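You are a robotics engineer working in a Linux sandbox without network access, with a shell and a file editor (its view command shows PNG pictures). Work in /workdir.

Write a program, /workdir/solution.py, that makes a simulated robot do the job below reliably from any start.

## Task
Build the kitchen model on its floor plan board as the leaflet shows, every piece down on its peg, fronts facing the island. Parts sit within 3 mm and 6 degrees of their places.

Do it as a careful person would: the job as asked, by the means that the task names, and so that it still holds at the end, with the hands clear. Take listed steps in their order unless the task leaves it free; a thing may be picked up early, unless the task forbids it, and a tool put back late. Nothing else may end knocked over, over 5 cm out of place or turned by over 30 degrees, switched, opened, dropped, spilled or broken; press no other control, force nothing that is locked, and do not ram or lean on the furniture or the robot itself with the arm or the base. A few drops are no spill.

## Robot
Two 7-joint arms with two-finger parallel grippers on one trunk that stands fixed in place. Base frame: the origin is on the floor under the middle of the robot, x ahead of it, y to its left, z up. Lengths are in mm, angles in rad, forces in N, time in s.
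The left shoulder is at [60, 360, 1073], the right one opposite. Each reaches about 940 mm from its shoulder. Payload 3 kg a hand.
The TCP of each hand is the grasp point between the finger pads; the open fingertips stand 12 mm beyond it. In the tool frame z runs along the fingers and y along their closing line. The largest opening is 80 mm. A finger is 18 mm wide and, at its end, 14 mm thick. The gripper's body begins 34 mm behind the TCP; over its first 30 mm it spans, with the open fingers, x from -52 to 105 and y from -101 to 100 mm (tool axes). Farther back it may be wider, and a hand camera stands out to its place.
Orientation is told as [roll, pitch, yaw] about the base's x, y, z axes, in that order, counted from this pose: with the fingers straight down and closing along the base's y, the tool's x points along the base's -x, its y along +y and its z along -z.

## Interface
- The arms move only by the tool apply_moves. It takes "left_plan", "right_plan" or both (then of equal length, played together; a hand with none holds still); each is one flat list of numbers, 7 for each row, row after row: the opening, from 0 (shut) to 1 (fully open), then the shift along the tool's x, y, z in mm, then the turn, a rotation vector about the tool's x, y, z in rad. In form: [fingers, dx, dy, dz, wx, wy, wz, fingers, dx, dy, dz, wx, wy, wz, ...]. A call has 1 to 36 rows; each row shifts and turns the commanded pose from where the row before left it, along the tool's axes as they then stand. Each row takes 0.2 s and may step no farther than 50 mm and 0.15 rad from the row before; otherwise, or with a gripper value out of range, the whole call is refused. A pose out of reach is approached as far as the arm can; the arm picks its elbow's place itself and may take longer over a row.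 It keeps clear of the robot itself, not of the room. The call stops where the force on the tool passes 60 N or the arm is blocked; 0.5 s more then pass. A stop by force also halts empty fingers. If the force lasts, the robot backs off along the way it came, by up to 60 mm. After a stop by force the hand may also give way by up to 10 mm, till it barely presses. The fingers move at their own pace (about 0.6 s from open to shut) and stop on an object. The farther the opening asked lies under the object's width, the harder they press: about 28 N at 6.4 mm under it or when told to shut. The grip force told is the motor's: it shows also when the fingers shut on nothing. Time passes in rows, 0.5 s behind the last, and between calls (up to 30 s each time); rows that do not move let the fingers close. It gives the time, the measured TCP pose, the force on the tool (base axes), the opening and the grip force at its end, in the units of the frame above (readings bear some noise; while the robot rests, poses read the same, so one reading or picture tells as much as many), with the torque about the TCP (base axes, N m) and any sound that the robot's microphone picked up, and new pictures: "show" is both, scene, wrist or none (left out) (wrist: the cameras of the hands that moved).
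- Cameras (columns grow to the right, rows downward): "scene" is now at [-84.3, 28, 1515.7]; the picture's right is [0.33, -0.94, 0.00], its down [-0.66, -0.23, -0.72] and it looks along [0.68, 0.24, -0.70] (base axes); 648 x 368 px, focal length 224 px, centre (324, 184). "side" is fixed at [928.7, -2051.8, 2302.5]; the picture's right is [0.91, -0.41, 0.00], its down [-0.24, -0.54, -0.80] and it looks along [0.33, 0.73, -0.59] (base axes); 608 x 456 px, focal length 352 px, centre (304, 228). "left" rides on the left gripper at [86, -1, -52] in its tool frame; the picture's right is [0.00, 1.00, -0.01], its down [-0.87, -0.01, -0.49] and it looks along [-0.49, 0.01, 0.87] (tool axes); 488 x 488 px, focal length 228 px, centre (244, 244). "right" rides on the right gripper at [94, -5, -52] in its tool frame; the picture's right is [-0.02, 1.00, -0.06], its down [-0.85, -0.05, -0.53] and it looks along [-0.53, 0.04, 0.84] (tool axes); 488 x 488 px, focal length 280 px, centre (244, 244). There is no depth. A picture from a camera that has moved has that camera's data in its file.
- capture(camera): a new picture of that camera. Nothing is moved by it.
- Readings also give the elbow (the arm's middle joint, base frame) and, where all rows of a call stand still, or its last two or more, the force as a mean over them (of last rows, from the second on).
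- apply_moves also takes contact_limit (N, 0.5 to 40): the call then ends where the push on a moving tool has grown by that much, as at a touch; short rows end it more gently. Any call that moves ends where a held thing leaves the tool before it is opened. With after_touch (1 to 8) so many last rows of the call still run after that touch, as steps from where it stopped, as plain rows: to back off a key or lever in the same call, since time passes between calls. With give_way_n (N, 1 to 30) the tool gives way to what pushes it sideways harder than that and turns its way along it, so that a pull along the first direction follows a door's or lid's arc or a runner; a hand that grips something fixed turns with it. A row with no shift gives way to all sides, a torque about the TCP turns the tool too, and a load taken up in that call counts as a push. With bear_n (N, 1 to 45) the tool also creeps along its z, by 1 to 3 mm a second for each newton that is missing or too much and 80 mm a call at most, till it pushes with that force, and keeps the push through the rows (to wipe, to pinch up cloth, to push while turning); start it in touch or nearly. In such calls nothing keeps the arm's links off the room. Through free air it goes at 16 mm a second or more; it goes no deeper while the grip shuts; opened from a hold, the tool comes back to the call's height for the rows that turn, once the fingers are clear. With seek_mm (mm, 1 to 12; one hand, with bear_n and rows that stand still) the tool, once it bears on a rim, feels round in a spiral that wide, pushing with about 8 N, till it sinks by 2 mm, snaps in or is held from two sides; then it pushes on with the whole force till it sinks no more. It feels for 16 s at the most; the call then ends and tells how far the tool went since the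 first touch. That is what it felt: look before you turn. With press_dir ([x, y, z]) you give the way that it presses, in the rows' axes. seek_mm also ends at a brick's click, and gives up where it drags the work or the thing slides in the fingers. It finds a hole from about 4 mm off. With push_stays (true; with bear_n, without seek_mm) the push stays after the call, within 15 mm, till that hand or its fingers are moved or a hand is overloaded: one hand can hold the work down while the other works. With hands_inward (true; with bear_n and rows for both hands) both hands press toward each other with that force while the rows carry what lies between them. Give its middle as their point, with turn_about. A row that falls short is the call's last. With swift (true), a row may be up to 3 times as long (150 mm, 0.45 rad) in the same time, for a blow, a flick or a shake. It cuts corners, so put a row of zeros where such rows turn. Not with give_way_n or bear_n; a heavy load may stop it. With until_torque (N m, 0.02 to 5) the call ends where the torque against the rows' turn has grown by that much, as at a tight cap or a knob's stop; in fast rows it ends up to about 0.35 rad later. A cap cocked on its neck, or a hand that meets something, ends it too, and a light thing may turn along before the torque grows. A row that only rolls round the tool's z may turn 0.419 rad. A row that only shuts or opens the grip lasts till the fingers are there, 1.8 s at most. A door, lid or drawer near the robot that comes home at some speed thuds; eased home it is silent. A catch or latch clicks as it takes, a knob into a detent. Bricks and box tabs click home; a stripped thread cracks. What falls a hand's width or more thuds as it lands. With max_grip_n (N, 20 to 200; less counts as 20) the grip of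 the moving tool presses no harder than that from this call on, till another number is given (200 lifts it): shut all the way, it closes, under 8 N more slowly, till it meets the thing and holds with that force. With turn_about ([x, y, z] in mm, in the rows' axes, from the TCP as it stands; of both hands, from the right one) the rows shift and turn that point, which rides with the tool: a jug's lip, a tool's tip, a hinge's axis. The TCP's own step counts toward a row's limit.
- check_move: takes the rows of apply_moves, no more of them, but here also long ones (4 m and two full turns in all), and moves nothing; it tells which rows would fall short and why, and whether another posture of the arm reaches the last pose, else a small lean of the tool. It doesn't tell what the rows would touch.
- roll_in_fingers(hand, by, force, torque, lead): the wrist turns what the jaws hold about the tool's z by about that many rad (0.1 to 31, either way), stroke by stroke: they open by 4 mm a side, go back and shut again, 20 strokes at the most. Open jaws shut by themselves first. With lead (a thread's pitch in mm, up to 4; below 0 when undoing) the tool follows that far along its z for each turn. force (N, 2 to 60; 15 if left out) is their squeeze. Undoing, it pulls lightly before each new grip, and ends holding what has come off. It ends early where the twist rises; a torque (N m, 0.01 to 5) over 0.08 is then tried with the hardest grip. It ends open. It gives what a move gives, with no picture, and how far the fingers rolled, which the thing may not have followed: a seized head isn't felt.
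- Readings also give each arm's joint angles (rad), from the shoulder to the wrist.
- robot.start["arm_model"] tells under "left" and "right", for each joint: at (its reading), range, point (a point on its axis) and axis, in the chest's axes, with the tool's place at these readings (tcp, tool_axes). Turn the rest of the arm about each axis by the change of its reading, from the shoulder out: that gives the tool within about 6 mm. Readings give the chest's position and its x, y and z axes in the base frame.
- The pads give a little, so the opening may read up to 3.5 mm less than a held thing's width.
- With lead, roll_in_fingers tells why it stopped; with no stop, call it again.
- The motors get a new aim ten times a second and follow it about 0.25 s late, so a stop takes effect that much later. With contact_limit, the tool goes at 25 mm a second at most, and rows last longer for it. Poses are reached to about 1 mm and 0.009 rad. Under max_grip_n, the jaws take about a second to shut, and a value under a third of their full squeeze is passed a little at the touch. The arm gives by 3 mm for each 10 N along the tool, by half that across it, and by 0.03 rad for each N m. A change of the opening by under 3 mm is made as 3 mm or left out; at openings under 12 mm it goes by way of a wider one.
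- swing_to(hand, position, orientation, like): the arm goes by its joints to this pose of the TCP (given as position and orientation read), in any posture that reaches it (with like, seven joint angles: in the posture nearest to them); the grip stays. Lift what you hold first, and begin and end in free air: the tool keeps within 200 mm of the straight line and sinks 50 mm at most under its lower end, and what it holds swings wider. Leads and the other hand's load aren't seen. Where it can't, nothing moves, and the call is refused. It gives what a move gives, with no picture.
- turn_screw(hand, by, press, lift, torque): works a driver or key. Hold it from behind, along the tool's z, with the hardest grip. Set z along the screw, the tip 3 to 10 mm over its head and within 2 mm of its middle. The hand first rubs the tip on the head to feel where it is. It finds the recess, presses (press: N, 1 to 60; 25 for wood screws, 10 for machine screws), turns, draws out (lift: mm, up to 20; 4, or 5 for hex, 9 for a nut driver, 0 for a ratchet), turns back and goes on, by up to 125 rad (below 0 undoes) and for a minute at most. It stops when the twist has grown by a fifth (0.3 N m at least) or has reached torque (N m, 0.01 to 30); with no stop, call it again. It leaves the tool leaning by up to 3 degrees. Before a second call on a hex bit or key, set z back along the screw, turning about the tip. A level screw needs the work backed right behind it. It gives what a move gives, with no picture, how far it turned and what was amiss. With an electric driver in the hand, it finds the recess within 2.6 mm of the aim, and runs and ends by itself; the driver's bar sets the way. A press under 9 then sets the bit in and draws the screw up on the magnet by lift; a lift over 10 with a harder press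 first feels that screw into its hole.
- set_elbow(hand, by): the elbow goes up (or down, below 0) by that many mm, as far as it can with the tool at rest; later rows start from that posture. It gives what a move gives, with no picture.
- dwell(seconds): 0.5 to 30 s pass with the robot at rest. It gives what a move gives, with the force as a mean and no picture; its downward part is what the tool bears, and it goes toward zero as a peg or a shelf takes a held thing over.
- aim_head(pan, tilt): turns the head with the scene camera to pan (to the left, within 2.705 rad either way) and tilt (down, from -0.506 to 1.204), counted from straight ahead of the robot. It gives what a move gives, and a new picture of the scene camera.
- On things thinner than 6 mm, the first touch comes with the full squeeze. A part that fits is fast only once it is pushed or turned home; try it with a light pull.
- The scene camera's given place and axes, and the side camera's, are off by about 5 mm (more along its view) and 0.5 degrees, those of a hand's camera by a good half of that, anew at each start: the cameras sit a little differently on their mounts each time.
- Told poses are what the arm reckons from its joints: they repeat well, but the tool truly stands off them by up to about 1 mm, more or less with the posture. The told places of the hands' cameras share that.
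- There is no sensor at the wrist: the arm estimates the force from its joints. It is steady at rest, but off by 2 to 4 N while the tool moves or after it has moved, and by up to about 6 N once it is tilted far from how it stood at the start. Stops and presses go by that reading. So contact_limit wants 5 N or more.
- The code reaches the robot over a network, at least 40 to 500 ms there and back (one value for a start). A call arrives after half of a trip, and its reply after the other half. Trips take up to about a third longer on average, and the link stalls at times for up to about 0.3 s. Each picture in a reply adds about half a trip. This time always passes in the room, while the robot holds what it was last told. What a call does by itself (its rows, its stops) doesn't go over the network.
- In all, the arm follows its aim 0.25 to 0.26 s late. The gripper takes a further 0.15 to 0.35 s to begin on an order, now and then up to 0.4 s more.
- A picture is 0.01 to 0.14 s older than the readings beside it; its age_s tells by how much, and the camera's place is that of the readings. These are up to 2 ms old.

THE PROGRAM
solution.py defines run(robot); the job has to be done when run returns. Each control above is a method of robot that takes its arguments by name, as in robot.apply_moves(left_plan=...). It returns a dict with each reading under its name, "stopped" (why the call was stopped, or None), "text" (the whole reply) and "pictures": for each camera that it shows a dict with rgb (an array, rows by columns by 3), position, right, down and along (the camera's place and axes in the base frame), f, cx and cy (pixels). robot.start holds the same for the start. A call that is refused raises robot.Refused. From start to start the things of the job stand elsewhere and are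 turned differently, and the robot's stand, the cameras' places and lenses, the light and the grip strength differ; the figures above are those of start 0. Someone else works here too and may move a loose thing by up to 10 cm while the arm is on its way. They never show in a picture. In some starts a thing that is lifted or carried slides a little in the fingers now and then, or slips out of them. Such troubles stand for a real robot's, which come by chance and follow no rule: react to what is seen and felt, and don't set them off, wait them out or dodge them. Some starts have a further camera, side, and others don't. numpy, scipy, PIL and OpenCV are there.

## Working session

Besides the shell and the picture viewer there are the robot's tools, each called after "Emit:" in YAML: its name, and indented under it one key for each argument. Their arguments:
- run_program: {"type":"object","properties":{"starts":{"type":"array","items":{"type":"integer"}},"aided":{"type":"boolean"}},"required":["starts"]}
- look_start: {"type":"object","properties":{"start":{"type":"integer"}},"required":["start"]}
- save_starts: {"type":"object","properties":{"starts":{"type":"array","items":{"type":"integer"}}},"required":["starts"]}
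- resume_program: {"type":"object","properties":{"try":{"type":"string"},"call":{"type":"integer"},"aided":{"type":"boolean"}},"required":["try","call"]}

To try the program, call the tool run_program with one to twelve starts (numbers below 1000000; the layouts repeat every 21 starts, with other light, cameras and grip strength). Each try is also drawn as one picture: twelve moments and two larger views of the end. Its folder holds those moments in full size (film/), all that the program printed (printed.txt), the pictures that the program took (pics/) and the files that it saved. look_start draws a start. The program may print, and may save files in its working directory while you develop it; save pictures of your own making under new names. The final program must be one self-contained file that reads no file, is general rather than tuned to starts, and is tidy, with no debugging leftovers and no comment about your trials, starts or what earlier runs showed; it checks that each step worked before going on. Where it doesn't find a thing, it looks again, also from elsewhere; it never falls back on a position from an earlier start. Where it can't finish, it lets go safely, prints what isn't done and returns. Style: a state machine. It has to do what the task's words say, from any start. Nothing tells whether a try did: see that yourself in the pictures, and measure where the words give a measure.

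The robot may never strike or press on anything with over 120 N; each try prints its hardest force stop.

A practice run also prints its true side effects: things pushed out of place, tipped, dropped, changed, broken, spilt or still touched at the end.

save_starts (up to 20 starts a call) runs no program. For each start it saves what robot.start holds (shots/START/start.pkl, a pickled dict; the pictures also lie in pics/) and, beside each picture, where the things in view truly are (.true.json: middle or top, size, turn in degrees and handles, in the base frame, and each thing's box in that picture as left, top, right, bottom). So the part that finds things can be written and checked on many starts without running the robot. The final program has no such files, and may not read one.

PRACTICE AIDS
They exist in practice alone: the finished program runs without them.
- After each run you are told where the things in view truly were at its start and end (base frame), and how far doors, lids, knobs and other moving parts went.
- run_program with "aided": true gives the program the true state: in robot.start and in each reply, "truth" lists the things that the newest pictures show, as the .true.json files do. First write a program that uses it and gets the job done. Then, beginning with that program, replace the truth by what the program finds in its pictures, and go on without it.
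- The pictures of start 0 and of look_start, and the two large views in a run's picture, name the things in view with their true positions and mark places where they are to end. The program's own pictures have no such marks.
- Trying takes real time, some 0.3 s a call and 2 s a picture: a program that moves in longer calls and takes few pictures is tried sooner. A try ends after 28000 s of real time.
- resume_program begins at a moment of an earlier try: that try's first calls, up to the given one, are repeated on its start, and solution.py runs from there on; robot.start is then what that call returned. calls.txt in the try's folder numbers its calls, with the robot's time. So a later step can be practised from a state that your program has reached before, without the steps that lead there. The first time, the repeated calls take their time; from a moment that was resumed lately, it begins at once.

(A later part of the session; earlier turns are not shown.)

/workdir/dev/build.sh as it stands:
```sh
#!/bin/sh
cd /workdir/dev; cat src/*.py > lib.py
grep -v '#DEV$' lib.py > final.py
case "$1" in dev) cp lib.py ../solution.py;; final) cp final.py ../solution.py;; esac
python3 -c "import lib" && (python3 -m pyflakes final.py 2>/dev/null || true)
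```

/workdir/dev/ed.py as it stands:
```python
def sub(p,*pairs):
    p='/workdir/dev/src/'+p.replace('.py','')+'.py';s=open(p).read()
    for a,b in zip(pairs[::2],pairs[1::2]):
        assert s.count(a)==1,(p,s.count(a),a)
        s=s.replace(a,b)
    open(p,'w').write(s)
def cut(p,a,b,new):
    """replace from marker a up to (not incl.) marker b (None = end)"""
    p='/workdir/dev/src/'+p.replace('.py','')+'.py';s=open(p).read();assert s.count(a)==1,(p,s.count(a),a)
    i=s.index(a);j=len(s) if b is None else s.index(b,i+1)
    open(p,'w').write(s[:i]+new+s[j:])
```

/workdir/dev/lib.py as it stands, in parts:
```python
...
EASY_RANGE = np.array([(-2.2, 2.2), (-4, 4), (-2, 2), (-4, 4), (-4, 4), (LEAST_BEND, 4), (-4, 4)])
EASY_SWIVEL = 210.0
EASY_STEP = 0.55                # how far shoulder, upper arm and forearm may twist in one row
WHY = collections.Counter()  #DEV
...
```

```bash
cd /workdir/dev; sed -n 76,170p src/40_arm.py; cat src/62_lookout.py
```

```text
        return Shot(picture, self.mount, self.tool, hand_screen(self.gap).at(self.tool))

    def preview(self, tool):
        """A shot with a stale picture, to tell what the camera would see from that tool pose."""
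        shot = copy.copy(self.first_shot)
        shot.told, shot.blockers = tool @ self.lens, hand_screen(FULL_GAP).at(tool)
        return shot

    def follow(self, waypoints, pace=45.0, turn=0.14, opening=None, rest=1, **options):
        """Moves through the waypoints at that pace per row; tells whether the move ran without a stop."""
        if opening is not None:
            self.opening = float(np.clip(opening, 0, FULL_GAP))
        steps, at = [], self.aim
        for target in waypoints:
            distance, angle = apart(at, target)
            count = int(np.ceil(max(distance / pace, angle / turn) - 1e-4))
            steps += [between(at, target, (i + 1) / count) for i in range(count)]
            at = target
        steps += [at] * max(rest, not steps)
        for first in range(0, len(steps), 36):
            rows, passed = [], [self.aim] + steps[first:first + 36]
            for step in steps[first:first + 36]:
                change = inv(self.aim) @ step
                rows += [self.opening / FULL_GAP, *change[:3, 3], *rotvec(change[:3, :3])]
                self.aim = step
            was = self.joints, self.reply["t"]  #DEV
            self.read(self.robot.apply_moves(**{self.hand + "_plan": [float(v) for v in rows]}, **options))
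            if SPY[0]: pickle.dump(dict(n=SPY[0].n, hand=self.hand, q0=was[0], q1=self.joints, dt=self.reply["t"] - was[1], way=passed, stopped=self.stopped, leant="leant" in self.text, options=options), SPY[0].moves); SPY[0].moves.flush()  #DEV
            distance, angle = apart(self.aim, self.tool)
            if self.stopped or distance > 16 or angle > 0.1:
                self.aim = nearest_on(passed, self.tool) if "row's line" in str(self.stopped) else self.tool
                return False
        return True

    def move(self, waypoints, pace=45.0, **options):
        if not self.follow(waypoints, pace, **options):
            raise Trouble(f"the {self.hand} arm was stopped ({self.stopped or 'it fell short'})")

    def wipe(self, waypoints, force):
        """Builds up a downward press, then moves through the waypoints in the same call."""
        length = sum(apart(a, b)[0] for a, b in zip(waypoints, waypoints[1:]))
        waypoints = [between(self.aim, waypoints[0], share) for share in (0.6, 0.8)] + list(waypoints)
        self.follow(waypoints, max(length / (34 - len(waypoints)), 4), bear_n=force, press_dir=(-self.aim[2, :3]).tolist())
        self.aim = shifted(self.aim, (self.tool - self.aim)[2, 3] * UP)

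    def correction(self, target):
        """The aim that would bring the tool from where it reads to the target."""
        return target @ inv(self.tool) @ self.aim

    def home_in(self, target, point, tolerance):
        """Corrects the aim until a point that rides with the tool stands above its place at the target."""
        for share in (1.0, 0.7, 0.5):
            if np.linalg.norm((apply(target, point) - apply(self.tool, point))[:2]) < tolerance:
                break
            self.move([between(self.aim, self.correction(target), share)], 6.0, rest=0)

    def wrist(self, tools):
        """Where the hand hangs from the wrist, and the way from there to the wrist's middle."""
        along = tools[..., :3, 2]
        root = tools[..., :3, 3] - HAND_LENGTH * along
        back = self.shoulder - root
        return root, unit(back - along * np.sum(back * along, -1, keepdims=True))

    def outreach(self, tools):
        """The way from the shoulder to the wrist's middle."""
        root, way = self.wrist(tools)
        return root + WRIST_OFFSET * way - self.shoulder

    def span(self, tools):
        return np.linalg.norm(self.outreach(tools), axis=-1)

    def bend(self, tools):
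        """The sine of the angle by which the hand is bent down from the forearm's line, with the elbow upright."""
        out, span, along = unit(self.outreach(tools)), self.span(tools), tools[..., :3, 2]
        corner = np.arccos(np.clip((FOREARM ** 2 + span ** 2 - UPPER_ARM ** 2) / (2 * FOREARM * span), -1, 1))
        dip = corner + FOREARM_KINK - np.arcsin(out[..., 2])
        return -np.sum(along * unit(out * [1, 1, 0]), -1) * np.sin(dip) - along[..., 2] * np.cos(dip)

    def lean_and_heading(self, tools):
        """Splits orientations into a lean off the plumb line and a heading within the last joint's range."""
        along, across = tools[..., :3, 2], tools[..., :3, 0]
        level = -across[..., :2] - along[..., :2] * (across[..., 2:] / np.maximum(1 - along[..., 2:], 1e-6))
        middle = self.easy_heading(tools)
        heading = middle + wrap(np.arctan2(level[..., 1], level[..., 0]) - middle)
        return unit(np.cross(-UP, along)) * np.arccos(np.clip(-along[..., 2:], -1, 1)), heading

    def easy_heading(self, tools):
        out = tools[..., :3, 3] - HAND_LENGTH * tools[..., :3, 2] - self.shoulder
        return np.arctan2(out[..., 1], out[..., 0]) - self.side * np.pi / 4

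    def twist(self, tools):
        return np.abs(self.lean_and_heading(tools)[1] - self.easy_heading(tools))

    def reaches(self, tools, spare=0.0):
        span = self.span(tools)


# ---------------------------------------------------------------- looking

class Lookout:
    """Takes pictures with the hands' cameras and keeps the scene up to date by them."""

    def __init__(self, scene, arms):
        self.scene, self.arms = scene, arms
        self.chance = np.random.default_rng(0)
        self.doubts = set()     # things that a picture didn't show where they should be
        self.confirmed = {}     # how often each thing was doubted and then found unmoved

    def park(self, arm):
        """Takes an arm home, if need be by way of a place farther out, where its shoulder turns back."""
        body, obstacles = arm.body(arm.opening), self.scene.things() + self.scene.top()
        home = Journey(arm.home, body, obstacles)
        if apart(arm.aim, arm.home)[0] < 5:
            return
        with contextlib.suppress(NoWay):
            return arm.travel(home)
        for z, x, y, share in itertools.product((1180, 1040), (450, 580, 700), (190, 340, 60), (1, 0)):
            via = Journey(pose((x, arm.side * y, z), between(arm.aim, arm.home, share)[:3, :3]), body, obstacles)
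            joints = arm.rehearse(arm.joints, arm.aim, via) if arm.clearances(via.goal[None], body, obstacles) > 20 else None
            if joints is not None and arm.rehearse(joints, via.goal, home) is not None:
                with contextlib.suppress(NoWay):
                    arm.travel(via)
                    return arm.travel(home)
        raise NoWay(f"the {arm.hand} arm has no clear way home")

    def make_way_for(self, arm):
        self.park(self.arms[arm is self.arms[0]])

    def shoot(self, arm):
        shot = arm.shoot().balance(self.scene.table, self.scene.screens() + self.scene.boxes("board")[:1])
        record(self.scene, shot)  #DEV
        return shot

    def check(self, shot, *without):
        """What the shot should show, and doesn't, falls under doubt."""
        scene = self.scene
        for name in set(scene.poses) - set(without):
            shape, T, screens = scene.kit[name], scene.poses[name], scene.screens(name)
            if np.linalg.norm(shot.eye - T[:3, 3]) < 350 and share_in_view(shot, shape, T, screens) > 0.45:
                share, due = agreement([shot], shape, T, screens, slack_of(shot, scene.middle(name)), True)
                tones = ramp(skin_likeness([shot], shape, T, screens), 0.1, 0.5)
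                weight = 0.85 if shape.key[1] in ("blue", "red") else 0.45
                presence = (share * due + 3) / (due + 4) * (1 - weight + weight * tones)
                if presence < 0.6: log("  presence", name, presence, due, share_in_view(shot, shape, T, screens))  #DEV
                if presence < (0.17 if name in scene.seated else 0.36) - 0.1 * self.confirmed.get(name, 0):
                    log("doubt", name, presence)  #DEV
                    self.doubts.add(name)

    def fit_base(self, name, shot):
        """Fits the board and the thing that has the piece's peg anew, by a shot from above that peg."""
        scene = self.scene
        for base in filter(None, ("board", CARRIERS.get(name))):
            T = fit_pose([shot], scene.kit[base], scene.poses[base], scene.screens(base), [1, 1, 0, 0, 0, 0.01],
                         (6, 4, 2.5, 1.5), pose(scene.seat(name)[:3, 3]))
            log("base", base, six(inv(scene.seat(name)) @ T @ inv(scene.poses[base]) @ scene.seat(name)), agreement([shot], scene.kit[base], T, scene.screens(base)))  #DEV
            share, due = agreement([shot], scene.kit[base], T, scene.screens(base), 1.5)
            if share > 0.4 and due > (60 if base == "board" else 15):
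                scene.update(base, T)

    def look(self, points, ways, count, near, arms=None):
        """Takes up to that many shots that show the points, each from about its way and that near."""
        room, screens, shots = self.scene.things() + self.scene.headroom(), self.scene.screens(), []
        views = [(arm, tool) for arm in arms or self.arms for tool in arm.viewpoints(self.chance, points, ways, near, room)]
        worth = np.zeros((len(views) + 1, len(points)))
        for row, (arm, tool) in zip(worth, views):
            shot = arm.preview(tool)
            rays = shot.eye - points
            row[:] = (np.minimum(1, near / np.linalg.norm(rays, axis=1)) ** 3 * ramp(np.sum(unit(rays) * ways, 1), 0.6, 0.9)
                      * (1 - apart(arm.aim, tool)[0] / 5000 - apart(arm.aim, tool)[1] / 40))
            row[row > 0.05] *= shot.sees(points[row > 0.05], screens, 25)
        seen = np.full(len(points), 0.05)
        for _ in range(3):
            chosen = best_cover(worth, seen, count - len(shots))
            for arm in sorted(self.arms, key=lambda arm: arm.aim[2, 3]):
                todo = [i for i in chosen if views[i][0] is arm]
                while todo:
                    i = min(todo, key=lambda i: len(arm.sweep(arm.aim, views[i][1])))
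                    todo.remove(i)
                    if self.visit(*views[i]):
                        shots.append(self.shoot(arm))
                        seen = np.maximum(seen, worth[i])
                    worth[i] = 0
        log("look", len(views), len(shots), seen.mean())  #DEV
        return shots

    def visit(self, arm, tool):
        try:
            self.make_way_for(arm)
            arm.opening = FULL_GAP
            arm.travel(Journey(tool, arm.body(FULL_GAP), self.scene.things() + self.scene.headroom()))
        except NoWay as trouble:
            log("visit", trouble, six(tool))  #DEV
            return False
        return True

    def look_at_board(self, arm):
        """Shots of the board from all round, to calibrate that hand's camera by."""
        corners = apply(self.scene.board, lifted(rectangle(170, 130), BOARD_TOP + 8))
        ways = unit(lifted(circle(0.9, sides=6), 1))
        return self.look(np.repeat(corners, len(ways), 0), np.tile(ways, (4, 1)), 6, 280, [arm])

    def look_over(self, places=None, radius=140.0):
        """Shots of the table, or only of its parts round some places, from all sides."""
        scene, half = self.scene, np.array(TABLE_SIZE) / 2
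        cells = apply(scene.table, level_grid(15 - half, half, 57, 0)).reshape(-1, 3)
        cells = cells[np.any(apply(inv(scene.leaflet), cells)[:, :2] * [-1, 1] > -50, 1)]
        if places is not None:
            distances = np.linalg.norm(cells[:, None, :2] - np.array(places)[:, :2], axis=2).min(1)
            cells = cells[distances < radius + distances.min()]
        points = np.repeat(np.concatenate([cells + 25 * UP, cells + 95 * UP]), 4, 0)
        ways = np.tile(unit(QUARTERS @ rot_z(np.pi / 4) + 1.2 * UP), (2 * len(cells), 1))
        return self.look(points, ways, 4 + len(cells) // 8, 300)

    def look_around(self, names, count):
        """Close shots of the pieces' sides."""
        scene, points, ways = self.scene, [], []
        for name in names:
            R, size = scene.poses[name][:3, :3], scene.kit[name].size
            for axis, side in itertools.product(np.argsort(np.abs(R[2]))[:2], (-1, 1)):
                points.append(scene.middle(name) + side * R[:, axis] * (size[axis] / 2 + 3))
                ways.append(unit(side * R[:, axis] + UP))
        return self.look(np.array(points), np.array(ways), count, 210)

    def certain(self, name, shots):
        """Whether the shots show a piece well enough to tell which one it is and where its front is."""
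        scene = self.scene
        shape, T, screens = scene.kit[name], scene.poses[name], scene.screens(name)
        best = best_shots(shots, shape, T, screens)
        merit, views = merit_of(best, shape, T, screens), sum(share_in_view(shot, shape, T, screens) for shot in best)
        likeness, in_view = front_likeness(shots, shape, T, screens)
        log("  certain?", name, six(T), merit, likeness, in_view)  #DEV
        if merit < (0.55 if name == "wall" else 0.35) or views < 1.5:
            return False
        if shape.marks is None or likeness * np.sqrt(in_view) > 0.38:
            return True
        others = [fit for _, fit in settle(shots, name, shape, T, screens) if apart(fit, T)[1] > 0.5]
        return in_view < 0.3 and shape.size[2] > 2 * shape.size[1] and all(
            front_missing(shots, shape, fit, screens) for fit in others)

    def review_board(self, shots):
        """Fits the board, with all that is seated, anew; looks for it afresh if the shots don't show it there."""
        scene, screens = self.scene, self.scene.screens(*self.scene.seated)
        model = scene.kit["board"].bearing((scene.kit[name], inv(scene.board) @ scene.poses[name]) for name in scene.seated)

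        def fitted(guess):
            T = fit_pose(shots, model, guess, screens, [10, 10, 0, 0, 0, 0.05], (8, 6, 4, 2.5, 1.5))
            return *agreement(shots, model, T, screens, 2.0, True), T

        share, expected, T = fitted(scene.board)
        if expected > 200 and share < 0.55:
            share, expected, T = max((fitted(guess_board(shot, scene.floor)[1]) for shot in shots), key=lambda fit: fit[0])
        log("  review board", share, expected, six(inv(scene.board) @ T))  #DEV
        self.confirm("board", apart(scene.board, T)[0] < 2)
        if expected > 200 and share >= 0.55:
            scene.update("board", T)

    def confirm(self, name, unmoved):
        self.confirmed[name] = unmoved * (self.confirmed.get(name, 0) + (name in self.doubts))

    def review(self, places, shots):
        """Fits the things near the places anew; pieces that the shots don't show there are forgotten."""
        scene = self.scene
        self.review_board(shots)
        near = [name for name in PIECES if name in scene.poses
                and any(np.linalg.norm((scene.middle(name) - place)[:2]) < 130 for place in places)]
        for name in near:
            shape, before, screens = scene.kit[name], scene.poses[name], scene.screens(name)
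            merit, T = refit(best_shots(shots, shape, before, screens), name, shape, before, screens)
            log("  review", name, merit, six(inv(before) @ T), name in scene.seated and six(inv(scene.seat(name)) @ T))  #DEV
            seated = name in scene.seated
            if (name in scene.unproven or not seated) and merit > 0.3 and front_missing(shots, shape, T, screens):
                log("front missing", name, front_likeness(shots, shape, T, screens))  #DEV
                scene.forget(name)
            elif merit > (0.3 if name in ("wall", "rest") else 0.4):
                if not (seated and scene.sits(name, T, 4.5)):
                    scene.unseat(name)
                    scene.poses[name] = T
            elif not seated or agreement(shots, shape, before, screens, lenient=True)[1] > 50:
                scene.forget(name)
            self.confirm(name, name in scene.poses and apart(before, T)[0] < 2)

    def find(self, shots, fallen):
        """Looks in the shots for the pieces that the scene lacks; gives the names of those that are found."""
        scene, found = self.scene, []
        search = Search(shots, scene, fallen)
        for family in FAMILIES:
            names = [name for name in family if name not in scene.poses]
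            for name, (_, T) in search.find(names).items():
                scene.poses[name] = T
                found.append(name)
        for name in found:
            shape, screens = scene.kit[name], scene.screens(name)
            T = settle(shots, name, shape, scene.poses[name], screens)[0][1]
            scene.poses[name] = refit(best_shots(shots, shape, T, screens), name, shape, T, screens)[1]
        return found


def best_cover(worth, seen, count):
    """Picks up to that many rows of worth, each time the one that adds most to what is seen."""
    chosen = []
    for _ in range(count):
        gains = np.maximum(worth - seen, 0).sum(1)
        if gains.max() > 0.1:
            chosen.append(gains.argmax())
            seen = np.maximum(seen, worth[chosen[-1]])
    return chosen
```

```bash
cd /workdir/dev; python3 - <<'E'
from ed import *
sub('40_arm', "EASY_SWIVEL = 210.0\n", "EASY_SWIVEL = 210.0             # how far the elbow may be swung aside\n")
E
sh build.sh dev; ls ../runs | tail -5; df -h /workdir | tail -1; cat s2.sh; cat t61.py | head -40
```

```text
034_start118
035_start13
035_start6
035_start9
036_start6
/dev/vda        252G   10G   72G  13% /
#!/bin/sh
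# s2.sh RUN t0 t1 [width] : summary without the uneventful moves
python3 sm.py $1 $2 $3 400 | sed 's/ E#[0-9]*\[boar[^]]*\]//g; s/ unsure \[\]//g; s/ missing \[\]//g; s/the force on the tool changed by as much as was asked/TOUCH/g; s/the held thing left the tool/LEFT/g; s/was stopped //g' | grep -v '^[0-9]* #[0-9]* [a-z ]* [LR] ([-0-9.,:]*)$' | cut -c1-${4:-200}
import pickle, glob, sys
from lib import *
def stream(f):
    f=open(f,'rb')
    while 1:
        try: yield pickle.load(f)
        except Exception: return
def arms_of(d):
    st=next(stream(d+'/shots.pkl')); out={}
    for h in HANDS:
        a=Arm.__new__(Arm); a.hand=h; a.side=1. if h=='left' else -1.
        a.model={k:np.array(v) for k,v in st['arm_model'][h].items()}; a.limits=a.model['range']+[-5,5]; a.chest=pose(st['chest position']); a.shoulder=apply(a.chest,a.model['point'][0]); out[h]=a
    return out
if __name__=='__main__':
    R=[]
    for d in sorted(glob.glob(f'../runs/{sys.argv[1]}_start*')):
        A=arms_of(d)
        for m in stream(d+'/moves.pkl'):
            a=A[m['hand']]; q=m['q0']; P=[q]
            for w in m['way'][1:]:
                q=a.solve(q,w)
                if q is None: break
                P.append(q)
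            m.update(d=d,P=np.array(P),err=np.linalg.norm(a.chain(P[-1])[3][3]-a.chain(m['q1'])[3][3]),extra=m['dt']-.2*(len(m['way'])-1)); R.append(m)
    pickle.dump(R,open(f'/tmp/R{sys.argv[1]}.pkl','wb'))
    R=[m for m in R if not m['stopped'] or 'blocked' in m['stopped']]
    E=np.array([m['err'] for m in R]); print(len(R),np.percentile(E,[50,90,95,99,99.5,100]))
    for m in sorted(R,key=lambda m:-m['err'])[:30]:
        P=m['P']
        print(m['d'][-4:],m['n'],m['hand'][0],'rows',len(m['way'])-1,len(P)-1,'err %.0f'%m['err'],'q0',m['q0'],'pred',P[-1],'real',m['q1'],'step %.2f'%np.abs(np.diff(P,axis=0)).max(),m['leant'] or '')
```

Emit:
run_program:
  starts: [120,121,122,123,124,125,126,127,128]
  aided: true

```text
start 120: the program ran to its end; ended at 1571 s after 983 calls; force stops 0; side effects: none; picture: runs/037_start120/film.png
truly, at the start (base frame, mm): floor plan board middle [468.0, 248.0, 752.0], turned -95.0 degrees; corner block middle [326.0, -208.0, 762.0], turned -68.0 degrees; narrow cabinet block middle [258.0, 323.0, 762.0], turned 124.0 degrees; drawer block middle [583.0, -127.0, 762.0], turned -82.0 degrees; dishwasher block middle [294.0, 65.0, 762.0], turned -173.0 degrees; sink block middle [308.0, -64.0, 762.0], turned 17.0 degrees; wide cabinet block middle [243.0, 447.0, 762.0], turned -69.0 degrees; microwave block middle [699.0, 417.0, 795.0], turned 73.0 degrees; fridge block middle [661.0, 303.0, 795.0], turned -8.0 degrees; oven block middle [460.0, 468.0, 795.0], turned -161.0 degrees; pantry block middle [379.0, 544.0, 795.0], turned -18.0 degrees; cupboard wall block middle [625.0, 415.0, 795.0], turned 128.0 degrees; island block middle [409.0, -102.0, 760.0], turned 11.0 degrees; model island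 slab middle [562.0, 27.0, 746.0], turned 36.0 degrees; hob block middle [297.0, 137.0, 742.0], turned 169.0 degrees; model bowl piece middle [535.0, -166.0, 745.0], turned 2.0 degrees
truly, at the end (base frame, mm): floor plan board middle [468.0, 248.0, 752.0], turned -95.0 degrees; corner block middle [552.0, 355.0, 775.0], turned 85.0 degrees; narrow cabinet block middle [548.0, 316.0, 775.0], turned -95.0 degrees; drawer block middle [544.0, 281.0, 775.0], turned -95.0 degrees; dishwasher block middle [519.0, 358.0, 775.0], turned -5.0 degrees; sink block middle [479.0, 362.0, 775.0], turned -5.0 degrees; wide cabinet block middle [425.0, 368.0, 775.0], turned -5.0 degrees; microwave block middle [542.0, 250.0, 808.0], turned -95.0 degrees; fridge block middle [538.0, 205.0, 808.0], turned -96.0 degrees; oven block middle [533.0, 157.0, 808.0], turned -96.0 degrees; pantry block middle [530.0, 125.0, 808.0], turned -95.0 degrees; cupboard wall block middle [567.0, 318.0, 808.0], turned -95.0 degrees; island block middle [451.0, 236.0, 773.0], turned -95.0 degrees; model island slab middle [446.0, 237.0, 797.0], turned -95.0 degrees; hob block middle [461.0, 235.0, 805.0], turned 84.0 degrees; model bowl piece middle [432.0, 238.0, 809.0], turned 82.0 degrees
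carry: the left arm was stopped (stopped in row 4 (left hand): the held thing left the tool; the commanded pose is now the measured one)
grasp: the left arm was stopped (stopped in row 7 (left hand): the held thing left the tool; the commanded pose is now the measured one)
carry: the left arm was stopped (stopped in row 4 (left hand): the held thing left the tool; the commanded pose is now the measured one)
The model is built.

start 121: the program ran to its end; ended at 1540 s after 800 calls; force stops 0; side effects: none; picture: runs/037_start121/film.png
truly, at the start (base frame, mm): floor plan board middle [656.0, 121.0, 759.0], turned -88.0 degrees; corner block middle [689.0, 437.0, 767.0], turned -61.0 degrees; narrow cabinet block middle [533.0, 506.0, 767.0], turned -86.0 degrees; drawer block middle [566.0, 423.0, 767.0], turned -54.0 degrees; dishwasher block middle [777.0, -172.0, 767.0], turned 123.0 degrees; sink block middle [624.0, 532.0, 767.0], turned -130.0 degrees; wide cabinet block middle [502.0, -247.0, 767.0], turned 45.0 degrees; microwave block middle [888.0, 331.0, 796.0], turned 116.0 degrees; fridge block middle [502.0, 439.0, 796.0], turned -73.0 degrees; oven block middle [512.0, 226.0, 796.0], turned 148.0 degrees; pantry block middle [557.0, 319.0, 796.0], turned -172.0 degrees; cupboard wall block middle [506.0, 353.0, 796.0], turned 61.0 degrees; island block middle [508.0, -60.0, 766.0], turned 166.0 degrees; model island slab middle [702.0, -68.0, 753.0], turned -31.0 degrees; hob block middle [711.0, -243.0, 750.0], turned -12.0 degrees; model bowl piece middle [658.0, -239.0, 753.0], turned -72.0 degrees
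truly, at the end (base frame, mm): floor plan board middle [655.0, 121.0, 759.0], turned -88.0 degrees; corner block middle [715.0, 222.0, 778.0], turned -88.0 degrees; narrow cabinet block middle [716.0, 189.0, 778.0], turned -88.0 degrees; drawer block middle [717.0, 158.0, 778.0], turned -88.0 degrees; dishwasher block middle [687.0, 222.0, 778.0], turned 2.0 degrees; sink block middle [652.0, 221.0, 778.0], turned 2.0 degrees; wide cabinet block middle [605.0, 219.0, 778.0], turned 2.0 degrees; microwave block middle [719.0, 131.0, 807.0], turned -88.0 degrees; fridge block middle [720.0, 92.0, 807.0], turned -88.0 degrees; oven block middle [721.0, 51.0, 807.0], turned -88.0 degrees; pantry block middle [723.0, 22.0, 807.0], turned -88.0 degrees; cupboard wall block middle [732.0, 192.0, 807.0], turned -88.0 degrees; island block middle [641.0, 110.0, 777.0], turned -88.0 degrees; model island slab middle [636.0, 110.0, 798.0], turned -88.0 degrees; hob block middle [650.0, 110.0, 805.0], turned -88.0 degrees; model bowl piece middle [624.0, 109.0, 808.0], turned -87.0 degrees
seat: the left stool doesn't go down on its peg
The model is built.

start 122: the program ran to its end; ended at 924 s after 555 calls; force stops 0; side effects: none; picture: runs/037_start122/film.png
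truly, at the start (base frame, mm): floor plan board middle [528.0, 21.0, 743.0], turned -84.0 degrees; corner block middle [363.0, -263.0, 752.0], turned 1.0 degrees; narrow cabinet block middle [388.0, 18.0, 752.0], turned 37.0 degrees; drawer block middle [591.0, -360.0, 752.0], turned -139.0 degrees; dishwasher block middle [403.0, -217.0, 752.0], turned 110.0 degrees; sink block middle [441.0, -371.0, 752.0], turned 175.0 degrees; wide cabinet block middle [395.0, -137.0, 752.0], turned -165.0 degrees; microwave block middle [452.0, 297.0, 781.0], turned 38.0 degrees; fridge block middle [797.0, 288.0, 781.0], turned 43.0 degrees; oven block middle [777.0, 380.0, 781.0], turned 167.0 degrees; pantry block middle [737.0, 57.0, 781.0], turned 176.0 degrees; cupboard wall block middle [729.0, 187.0, 781.0], turned -54.0 degrees; island block middle [559.0, 348.0, 751.0], turned 132.0 degrees; model island slab middle [589.0, -236.0, 738.0], turned -64.0 degrees; hob block middle [507.0, -292.0, 734.0], turned -136.0 degrees; model stool piece middle [613.0, 403.0, 748.0], turned -107.0 degrees
truly, at the end (base frame, mm): floor plan board middle [528.0, 21.0, 743.0], turned -84.0 degrees; corner block middle [582.0, 127.0, 763.0], turned 96.0 degrees; narrow cabinet block middle [586.0, 93.0, 763.0], turned -84.0 degrees; drawer block middle [589.0, 62.0, 763.0], turned -84.0 degrees; dishwasher block middle [553.0, 125.0, 763.0], turned 6.0 degrees; sink block middle [519.0, 121.0, 763.0], turned 6.0 degrees; wide cabinet block middle [471.0, 117.0, 763.0], turned 6.0 degrees; microwave block middle [592.0, 35.0, 793.0], turned -84.0 degrees; fridge block middle [595.0, -4.0, 793.0], turned -84.0 degrees; oven block middle [600.0, -46.0, 793.0], turned -84.0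 degrees; pantry block middle [602.0, -75.0, 793.0], turned -84.0 degrees; cupboard wall block middle [601.0, 98.0, 793.0], turned -84.0 degrees; island block middle [560.0, 349.0, 751.0], turned 132.0 degrees; model island slab middle [589.0, -236.0, 738.0], turned -64.0 degrees; hob block middle [507.0, -292.0, 734.0], turned -136.0 degrees; model bowl piece middle [413.0, -308.0, 737.0], turned 156.0 degrees
carry: the left arm has no clear way
carry: the left arm has no clear way
carry: the left arm has no clear way
carry: the left arm has no clear way
carry: the left arm has no clear way
carry: the left arm has no clear way
carry: the left arm has no clear way
carry: the left arm has no clear way
carry: the left arm has no clear way
carry: the left arm has no clear way
Not on their pegs: island, slab, bowl, hob, left stool, right stool

start 123: the program ran to its end; ended at 2567 s after 1534 calls; force stops 0; side effects: none; picture: runs/037_start123/film.png
truly, at the start (base frame, mm): floor plan board middle [614.0, 122.0, 762.0], turned -66.0 degrees; corner block middle [873.0, 353.0, 771.0], turned 22.0 degrees; narrow cabinet block middle [580.0, 346.0, 771.0], turned -84.0 degrees; drawer block middle [449.0, 329.0, 771.0], turned 119.0 degrees; dishwasher block middle [537.0, -160.0, 771.0], turned -171.0 degrees; sink block middle [436.0, 54.0, 771.0], turned 14.0 degrees; wide cabinet block middle [716.0, -107.0, 771.0], turned 54.0 degrees; microwave block middle [788.0, 344.0, 801.0], turned 101.0 degrees; fridge block middle [510.0, 387.0, 801.0], turned -74.0 degrees; oven block middle [619.0, 540.0, 801.0], turned 153.0 degrees; pantry block middle [562.0, 494.0, 801.0], turned -170.0 degrees; cupboard wall block middle [421.0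, 519.0, 801.0], turned -6.0 degrees; island block middle [606.0, -89.0, 770.0], turned 58.0 degrees; model island slab middle [525.0, -288.0, 756.0], turned -64.0 degrees; hob block middle [748.0, -245.0, 753.0], turned -158.0 degrees; model bowl piece middle [776.0, -147.0, 756.0], turned 77.0 degrees
truly, at the end (base frame, mm): floor plan board middle [614.0, 122.0, 762.0], turned -66.0 degrees; corner block middle [631.0, 245.0, 783.0], turned -66.0 degrees; narrow cabinet block middle [646.0, 212.0, 783.0], turned -66.0 degrees; drawer block middle [659.0, 183.0, 783.0], turned -66.0 degrees; dishwasher block middle [604.0, 232.0, 783.0], turned 24.0 degrees; sink block middle [570.0, 217.0, 783.0], turned 24.0 degrees; wide cabinet block middle [526.0, 198.0, 783.0], turned 24.0 degrees; microwave block middle [671.0, 157.0, 813.0], turned -66.0 degrees; fridge block middle [688.0, 120.0, 813.0], turned -66.0 degrees; oven block middle [706.0, 79.0, 813.0], turned -66.0 degrees; pantry block middle [718.0, 52.0, 813.0], turned -65.0 degrees; cupboard wall block middle [660.0, 222.0, 813.0], turned -66.0 degrees; island block middle [604.0, 106.0, 781.0], turned -66.0 degrees; model island slab middle [600.0, 104.0, 803.0], turned -66.0 degrees; hob block middle [613.0, 111.0, 811.0], turned 113.0 degrees; model bowl piece middle [589.0, 100.0, 814.0], turned 110.0 degrees
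choose: no hand can get the wall to its peg
choose: no hand can get the wall to its peg
grasp: the fingers haven't got the wall squarely
grasp: the fingers haven't got the corner squarely
grasp: the right stool isn't at the fingers
The model is built.

start 124: the program ran to its end; ended at 1278 s after 893 calls; force stops 0; side effects: none; picture: runs/037_start124/film.png
truly, at the start (base frame, mm): floor plan board middle [719.0, 84.0, 762.0], turned -82.0 degrees; corner block middle [774.0, -191.0, 771.0], turned 49.0 degrees; narrow cabinet block middle [554.0, -55.0, 771.0], turned -15.0 degrees; drawer block middle [789.0, 492.0, 771.0], turned -108.0 degrees; dishwasher block middle [528.0, -313.0, 771.0], turned -33.0 degrees; sink block middle [630.0, 400.0, 771.0], turned -49.0 degrees; wide cabinet block middle [600.0, -254.0, 771.0], turned 57.0 degrees; microwave block middle [644.0, 269.0, 802.0], turned 77.0 degrees; fridge block middle [581.0, 290.0, 802.0], turned 66.0 degrees; oven block middle [874.0, 187.0, 802.0], turned -87.0 degrees; pantry block middle [842.0, 488.0, 802.0], turned -25.0 degrees; cupboard wall block middle [917.0, 341.0, 802.0], turned -106.0 degrees; island block middle [673.0, -139.0, 769.0], turned -154.0 degrees; model island slab middle [765.0, -98.0, 756.0], turned -170.0 degrees; hob block middle [768.0, -334.0, 752.0], turned -157.0 degrees; model bowl piece middle [744.0, -232.0, 755.0], turned -75.0 degrees
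truly, at the end (base frame, mm): floor plan board middle [719.0, 84.0, 762.0], turned -82.0 degrees; corner block middle [771.0, 198.0, 783.0], turned 98.0 degrees; narrow cabinet block middle [777.0, 163.0, 783.0], turned -82.0 degrees; drawer block middle [781.0, 130.0, 783.0], turned -82.0 degrees; dishwasher block middle [741.0, 195.0, 783.0], turned 8.0 degrees; sink block middle [705.0, 189.0, 783.0], turned 8.0 degrees; wide cabinet block middle [655.0, 182.0, 783.0], turned 8.0 degrees; microwave block middle [786.0, 102.0, 814.0], turned -82.0 degrees; fridge block middle [791.0, 60.0, 814.0], turned -82.0 degrees; oven block middle [798.0, 16.0, 814.0], turned -82.0 degrees; pantry block middle [802.0, -15.0, 814.0], turned -82.0 degrees; cupboard wall block middle [793.0, 168.0, 814.0], turned -82.0 degrees; island block middle [706.0, 70.0, 781.0], turned -82.0 degrees; model island slab middle [702.0, 70.0, 803.0], turned -82.0 degrees; hob block middle [716.0, 72.0, 811.0], turned -82.0 degrees; model bowl piece middle [690.0, 68.0, 814.0], turned -111.0 degrees
grasp: the left arm was stopped (stopped in row 5 (left hand): the held thing left the tool; the commanded pose is now the measured one)
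seat: the microwave doesn't go down on its peg
carry: the left arm has no clear way
The model is built.

start 125: the program ran to its end; ended at 1541 s after 781 calls; force stops 0; side effects: none; picture: runs/037_start125/film.png
truly, at the start (base frame, mm): floor plan board middle [526.0, 126.0, 763.0], turned -109.0 degrees; corner block middle [476.0, 411.0, 772.0], turned 29.0 degrees; narrow cabinet block middle [436.0, -88.0, 772.0], turned -146.0 degrees; drawer block middle [350.0, 72.0, 772.0], turned 55.0 degrees; dishwasher block middle [589.0, 464.0, 772.0], turned -8.0 degrees; sink block middle [445.0, -283.0, 772.0], turned 57.0 degrees; wide cabinet block middle [319.0, -250.0, 772.0], turned 42.0 degrees; microwave block middle [494.0, 358.0, 801.0], turned 166.0 degrees; fridge block middle [510.0, 516.0, 801.0], turned -21.0 degrees; oven block middle [782.0, 235.0, 801.0], turned -28.0 degrees; pantry block middle [697.0, 165.0, 801.0], turned 51.0 degrees; cupboard wall block middle [702.0, 360.0, 763.0], turned 166.0 degrees; island block middle [714.0, 449.0, 770.0], turned 165.0 degrees; model island slab middle [558.0, -135.0, 757.0], turned 68.0 degrees; hob block middle [462.0, -174.0, 754.0], turned -109.0 degrees; model bowl piece middle [634.0, -220.0, 757.0], turned -29.0 degrees
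truly, at the end (base frame, mm): floor plan board middle [526.0, 126.0, 763.0], turned -109.0 degrees; corner block middle [620.0, 200.0, 783.0], turned -109.0 degrees; narrow cabinet block middle [609.0, 168.0, 783.0], turned -109.0 degrees; drawer block middle [598.0, 138.0, 783.0], turned -109.0 degrees; dishwasher block middle [592.0, 211.0, 783.0], turned -19.0 degrees; sink block middle [559.0, 222.0, 783.0], turned -19.0 degrees; wide cabinet block middle [514.0, 237.0, 783.0], turned -19.0 degrees; microwave block middle [589.0, 112.0, 812.0], turned -108.0 degrees; fridge block middle [576.0, 75.0, 812.0], turned -109.0 degrees; oven block middle [563.0, 35.0, 812.0], turned -109.0 degrees; pantry block middle [553.0, 7.0, 812.0], turned -109.0 degrees; cupboard wall block middle [625.0, 166.0, 812.0], turned -109.0 degrees; island block middle [508.0, 120.0, 782.0], turned 71.0 degrees; model island slab middle [503.0, 121.0, 803.0], turned -109.0 degrees; hob block middle [516.0, 117.0, 810.0], turned 71.0 degrees; model bowl piece middle [492.0, 125.0, 813.0], turned -29.0 degrees
grasp: the drawers isn't at the fingers
The model is built.

start 126: the program ran to its end; ended at 2587 s after 1393 calls; force stops 1, the hardest at 60 N; side effects: none; picture: runs/037_start126/film.png
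truly, at the start (base frame, mm): floor plan board middle [744.0, 172.0, 750.0], turned -66.0 degrees; corner block middle [556.0, 383.0, 759.0], turned 31.0 degrees; narrow cabinet block middle [646.0, -46.0, 759.0], turned -64.0 degrees; drawer block middle [557.0, 437.0, 759.0], turned -105.0 degrees; dishwasher block middle [588.0, 181.0, 759.0], turned -94.0 degrees; sink block middle [824.0, -40.0, 759.0], turned -165.0 degrees; wide cabinet block middle [691.0, 417.0, 759.0], turned -169.0 degrees; microwave block middle [691.0, 633.0, 789.0], turned 80.0 degrees; fridge block middle [534.0, 614.0, 789.0], turned -115.0 degrees; oven block middle [704.0, 479.0, 789.0], turned 151.0 degrees; pantry block middle [741.0, 589.0, 789.0], turned 173.0 degrees; cupboard wall block middle [804.0, 378.0, 760.0], turned 54.0 degrees; island block middle [739.0, -83.0, 757.0], turned -102.0 degrees; model island slab middle [695.0, -168.0, 744.0], turned 1.0 degrees; hob block middle [878.0, -54.0, 741.0], turned 94.0 degrees; model bowl piece middle [835.0, -200.0, 744.0], turned 153.0 degrees
truly, at the end (base frame, mm): floor plan board middle [743.0, 171.0, 750.0], turned -66.0 degrees; corner block middle [760.0, 292.0, 770.0], turned 115.0 degrees; narrow cabinet block middle [774.0, 260.0, 770.0], turned -66.0 degrees; drawer block middle [787.0, 231.0, 770.0], turned -66.0 degrees; dishwasher block middle [733.0, 280.0, 770.0], turned 24.0 degrees; sink block middle [699.0, 265.0, 770.0], turned 24.0 degrees; wide cabinet block middle [655.0, 245.0, 770.0], turned 24.0 degrees; microwave block middle [799.0, 205.0, 801.0], turned -66.0 degrees; fridge block middle [816.0, 169.0, 801.0], turned -65.0 degrees; oven block middle [834.0, 129.0, 801.0], turned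 -65.0 degrees; pantry block middle [847.0, 101.0, 801.0], turned -66.0 degrees; cupboard wall block middle [788.0, 269.0, 801.0], turned -66.0 degrees; island block middle [734.0, 154.0, 769.0], turned -66.0 degrees; model island slab middle [730.0, 152.0, 791.0], turned -66.0 degrees; hob block middle [743.0, 157.0, 798.0], turned 114.0 degrees; model bowl piece middle [720.0, 147.0, 801.0], turned 141.0 degrees
shove: the fingers have met something above the wall
shove: the fingers have met something above the wall
shove: the fingers have met something above the wall
shove: the fingers have met something above the wall
shove: the fingers have met something above the wall
shove: the fingers have met something above the wall
grasp: the hob isn't at the fingers
The model is built.

start 127: the program ran to its end; ended at 1691 s after 864 calls; force stops 0; side effects: none; picture: runs/037_start127/film.png
truly, at the start (base frame, mm): floor plan board middle [625.0, 108.0, 764.0], turned -81.0 degrees; corner block middle [476.0, 472.0, 773.0], turned 29.0 degrees; narrow cabinet block middle [569.0, -150.0, 773.0], turned 25.0 degrees; drawer block middle [560.0, -295.0, 773.0], turned 10.0 degrees; dishwasher block middle [720.0, -136.0, 773.0], turned -104.0 degrees; sink block middle [418.0, 266.0, 773.0], turned 149.0 degrees; wide cabinet block middle [501.0, 382.0, 773.0], turned 11.0 degrees; microwave block middle [599.0, 363.0, 806.0], turned -59.0 degrees; fridge block middle [681.0, 326.0, 806.0], turned 130.0 degrees; oven block middle [561.0, 300.0, 806.0], turned 126.0 degrees; pantry block middle [502.0, 273.0, 806.0], turned 102.0 degrees; cupboard wall block middle [857.0, 388.0, 773.0], turned -168.0 degrees; island block middle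 [479.0, -223.0, 772.0], turned -89.0 degrees; model island slab middle [634.0, -274.0, 757.0], turned -178.0 degrees; hob block middle [653.0, -199.0, 754.0], turned 0.0 degrees; model bowl piece middle [750.0, -228.0, 757.0], turned -68.0 degrees
truly, at the end (base frame, mm): floor plan board middle [625.0, 108.0, 764.0], turned -81.0 degrees; corner block middle [678.0, 231.0, 786.0], turned 99.0 degrees; narrow cabinet block middle [684.0, 193.0, 786.0], turned -81.0 degrees; drawer block middle [690.0, 159.0, 786.0], turned -81.0 degrees; dishwasher block middle [645.0, 227.0, 786.0], turned 9.0 degrees; sink block middle [606.0, 220.0, 786.0], turned 10.0 degrees; wide cabinet block middle [554.0, 212.0, 786.0], turned 9.0 degrees; microwave block middle [694.0, 129.0, 819.0], turned -80.0 degrees; fridge block middle [702.0, 84.0, 819.0], turned -80.0 degrees; oven block middle [709.0, 38.0, 819.0], turned -80.0 degrees; pantry block middle [715.0, 6.0, 819.0], turned -81.0 degrees; cupboard wall block middle [701.0, 199.0, 819.0], turned -81.0 degrees; island block middle [610.0, 93.0, 784.0], turned -81.0 degrees; model island slab middle [605.0, 92.0, 808.0], turned -80.0 degrees; hob block middle [621.0, 95.0, 816.0], turned -80.0 degrees; model bowl piece middle [593.0, 90.0, 819.0], turned -65.0 degrees
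grasp: the narrow cabinet isn't at the fingers
The model is built.

start 128: the program ran to its end; ended at 1207 s after 801 calls; force stops 0; side effects: none; picture: runs/037_start128/film.png
truly, at the start (base frame, mm): floor plan board middle [685.0, 234.0, 746.0], turned -84.0 degrees; corner block middle [622.0, -16.0, 755.0], turned 47.0 degrees; narrow cabinet block middle [541.0, 606.0, 755.0], turned -116.0 degrees; drawer block middle [738.0, 653.0, 755.0], turned -126.0 degrees; dishwasher block middle [774.0, -76.0, 755.0], turned -45.0 degrees; sink block middle [712.0, -41.0, 755.0], turned -102.0 degrees; wide cabinet block middle [525.0, 109.0, 755.0], turned -62.0 degrees; microwave block middle [484.0, 553.0, 784.0], turned 41.0 degrees; fridge block middle [638.0, 451.0, 784.0], turned -106.0 degrees; oven block middle [666.0, 540.0, 784.0], turned -53.0 degrees; pantry block middle [612.0, 531.0, 784.0], turned -165.0 degrees; cupboard wall block middle [823.0, 463.0, 784.0], turned -174.0 degrees; island block middle [543.0, -75.0, 753.0], turned -41.0 degrees; model island slab middle [727.0, 37.0, 740.0], turned -82.0 degrees; hob block middle [806.0, 11.0, 737.0], turned 145.0 degrees; model bowl piece middle [676.0, -145.0, 740.0], turned 142.0 degrees
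truly, at the end (base frame, mm): floor plan board middle [685.0, 234.0, 746.0], turned -84.0 degrees; corner block middle [737.0, 342.0, 766.0], turned 96.0 degrees; narrow cabinet block middle [741.0, 308.0, 766.0], turned -84.0 degrees; drawer block middle [745.0, 276.0, 766.0], turned -83.0 degrees; dishwasher block middle [708.0, 339.0, 766.0], turned 6.0 degrees; sink block middle [673.0, 335.0, 766.0], turned 6.0 degrees; wide cabinet block middle [626.0, 330.0, 766.0], turned 6.0 degrees; microwave block middle [748.0, 249.0, 795.0], turned -84.0 degrees; fridge block middle [752.0, 210.0, 795.0], turned -83.0 degrees; oven block middle [757.0, 168.0, 795.0], turned -84.0 degrees; pantry block middle [761.0, 138.0, 795.0], turned -84.0 degrees; cupboard wall block middle [757.0, 312.0, 795.0], turned -84.0 degrees; island block middle [670.0, 222.0, 765.0], turned 96.0 degrees; model island slab middle [666.0, 221.0, 786.0], turned -84.0 degrees; hob block middle [679.0, 223.0, 793.0], turned -84.0 degrees; model bowl piece middle [654.0, 220.0, 796.0], turned -143.0 degrees
grasp: the corner isn't at the fingers
The model is built.
```

```bash
cd /workdir/dev; cp -r src src_037; grep -c . ../runs/037_start*/log.txt; grep -H "LEANT\|HARDSTOP\|REMARK\|REFUSED\|CRASH" ../runs/037_start*/log.txt | cut -c1-260 | sed 's/..\/runs\/037_start//; s/log.txt//' | head -60
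```

```text
../runs/037_start120/log.txt:1349
../runs/037_start121/log.txt:1069
../runs/037_start122/log.txt:692
../runs/037_start123/log.txt:1955
../runs/037_start124/log.txt:1201
../runs/037_start125/log.txt:1028
../runs/037_start126/log.txt:1849
../runs/037_start127/log.txt:1109
../runs/037_start128/log.txt:1069
120/:HARDSTOP stopped in row 4 (left hand): the held thing left the tool; the commanded pose is now the measured one [490.1  90.7 829.8] [-0.5 -0.3 -1. ]
120/:HARDSTOP stopped in row 7 (left hand): the held thing left the tool; the commanded pose is now the measured one [625.6 414.5 875.8] [-0.4 -0.4 -0.1]
120/:HARDSTOP stopped in row 4 (left hand): the held thing left the tool; the commanded pose is now the measured one [549.7  25.1 807.5] [-0.7 -0.6  0.8]
124/:HARDSTOP stopped in row 5 (left hand): the held thing left the tool; the commanded pose is now the measured one [643.4 268.3 877.4] [-0.8 -1.8 -0.2]
126/:HARDSTOP stopped in row 9 (left hand): the force on the tool passed its limit at 60 N (the readings are from after the stop); the commanded pose is now the measured one [756.1 606.4 791.9] [0.6 1.1 1.7]
```

```bash
cd /workdir/dev; n=$(grep -n "TROUBLE" ../runs/037_start122/log.txt | head -1 | cut -d: -f1); sed -n "$((n-40)),$((n+25))p" ../runs/037_start122/log.txt | cut -c1-240
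```

```text
  ERR pantry [-0.3 -0.   0.1] yaw -0.7 tilt 0.0 0
closed 28.3 28.363 [ 0.4 -0.1  1.3]
== CARRY t=845.1
  TRUE moved pantry [517.0, -165.0, 781.0] -> [604.0, -81.0, 931.0] -180.0 -> -85.0 tilt 0
  pic 517 right
held 0.889 [-0.11  0.09  0.25 -0.15 -0.07  0.03] 0.892 [-0.21  0.    0.3  -0.   -0.04  0.  ] 0.407
base board [-0.63 -0.63  0.    0.    0.    0.09] [  0.98 208.  ]
  ERR pantry [-0.2 -0.6  0. ] yaw 0.4 tilt 0.2 0
  ERR board [-0.4 -0.1 -0.2] yaw -0.3 tilt 0.0 0
  TRUE moved pantry [604.0, -81.0, 931.0] -> [604.0, -82.0, 805.0] -85.0 -> -84.0 tilt 0
  pic 520 right
held 0.895 [-0.1   0.46  0.09 -0.05 -0.03  0.02] 0.896 [-0.19  0.    0.15 -0.    0.01 -0.  ] 0.248
base board [-0.15 -0.37  0.    0.    0.    0.  ] [  0.99 118.  ]
  ERR pantry [-0.  -0.2 -0.1] yaw -0.2 tilt 0.3 0
  ERR board [-0.8 -0.  -0.2] yaw -0.3 tilt 0.0 0
== SEAT t=855.8
press [ 0.04 -0.38  0.44  0.11 -0.11 -0.1 ] [-0.3 -0.7  2.2] stopped in row 8 (right hand): the force on the tool changed by as much as was asked; the commanded pose now lies on the row's line, as far along as the tool got
tried pantry [-0.23 -0.47 -0.  ] -0.444
== RELEASE t=859.6
  TRUE moved pantry [604.0, -82.0, 805.0] -> [602.0, -75.0, 793.0] -84.0 -> -84.0 tilt 0
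  pic 525 right
released pantry [ 0.12 -0.25  0.    0.    0.   -0.13]
  ERR pantry [-0.4 -0.7 -0.5] yaw -0.4 tilt 0.0 0
== CHOOSE t=862.8
route island 1.554 1.77
move island left tool [539.4  370.67 777.57] [ 0.  0. -1.] 9.927 26.927 grip [30.96  0.   47.51] to [513.71   8.24 741.4 ] True 0.0
== REACH t=862.8
swing right [ 0.79  0.48 -0.32  1.98  0.22  0.72 -1.33] [ 0.75  0.47 -0.28  1.98  0.2   0.72 -1.31] [0.55 0.01] t: 864.8
swing left [-0.65 -0.84  0.26  1.83  0.24  2.11 -0.34] [-0.64 -0.82  0.28  1.84  0.23  2.09 -0.33] [0.45 0.  ] t: 873.1
swing left [-1.04 -0.92  0.38  1.82  0.37  2.17 -0.58] [-0.96 -0.9   0.37  1.82  0.34  2.15 -0.53] [0.51 0.01] t: 874.5
  pic 533 left
sight island [ 0.07  0.86  0.    0.    0.   -0.07] tool [ -1.26  -0.02 -90.03   0.     0.06  -0.13]
  ERR island [ 0.5 -0.8 -0.6] yaw 0.2 tilt 0.0 0
== GRASP t=879.5
  pic 537 left
sight island [-0.25  0.06  0.    0.    0.    0.07] tool [-0.29  0.24 -0.73 -0.    0.   -0.07]
  ERR island [ 0.7 -1.  -0.6] yaw 0.2 tilt 0.0 0
closed 8.4 9.927 [1.2 0.7 1.2]
== CARRY t=889.4
no way False [538.75 370.17 792.  ] [510.86  39.07 813.79] [-1.87 -1.    1.96  2.33  1.36  0.93 -0.13]
TROUBLE CARRY the left arm has no clear way
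== RECOVER t=889.4
== CARRY t=890.8
no way False [538.75 370.17 807.  ] [541.84 278.8  802.45] [-1.84 -0.99  1.92  2.34  1.32  0.94 -0.12]
TROUBLE CARRY the left arm has no clear way
== RECOVER t=890.8
== CARRY t=892.2
no way False [538.75 370.17 822.  ] [530.59 290.21 802.45] [-1.82 -0.97  1.88  2.35  1.29  0.96 -0.1 ]
TROUBLE CARRY the left arm has no clear way
== RECOVER t=892.2
== CARRY t=893.7
no way False [538.75 370.17 837.  ] [600.43 246.13 802.45] [-1.79 -0.95  1.83  2.36  1.25  0.98 -0.09]
TROUBLE CARRY the left arm has no clear way
== RECOVER t=893.7
== CARRY t=895.1
no way False [538.75 370.17 852.  ] [545.88 263.29 802.45] [-1.76 -0.95  1.79  2.36  1.23  1.   -0.07]
TROUBLE CARRY the left arm has no clear way
== RECOVER t=895.1
== CARRY t=896.6
no way False [538.75 370.17 867.  ] [589.18 257.55 802.45] [-1.74 -0.94  1.75  2.37  1.19  1.02 -0.06]
TROUBLE CARRY the left arm has no clear way
== RECOVER t=896.6
== CARRY t=898.0
no way False [538.75 370.17 882.  ] [604.47 230.62 802.45] [-1.71 -0.92  1.7   2.37  1.16  1.04 -0.04]
TROUBLE CARRY the left arm has no clear way
== RECOVER t=898.0
```

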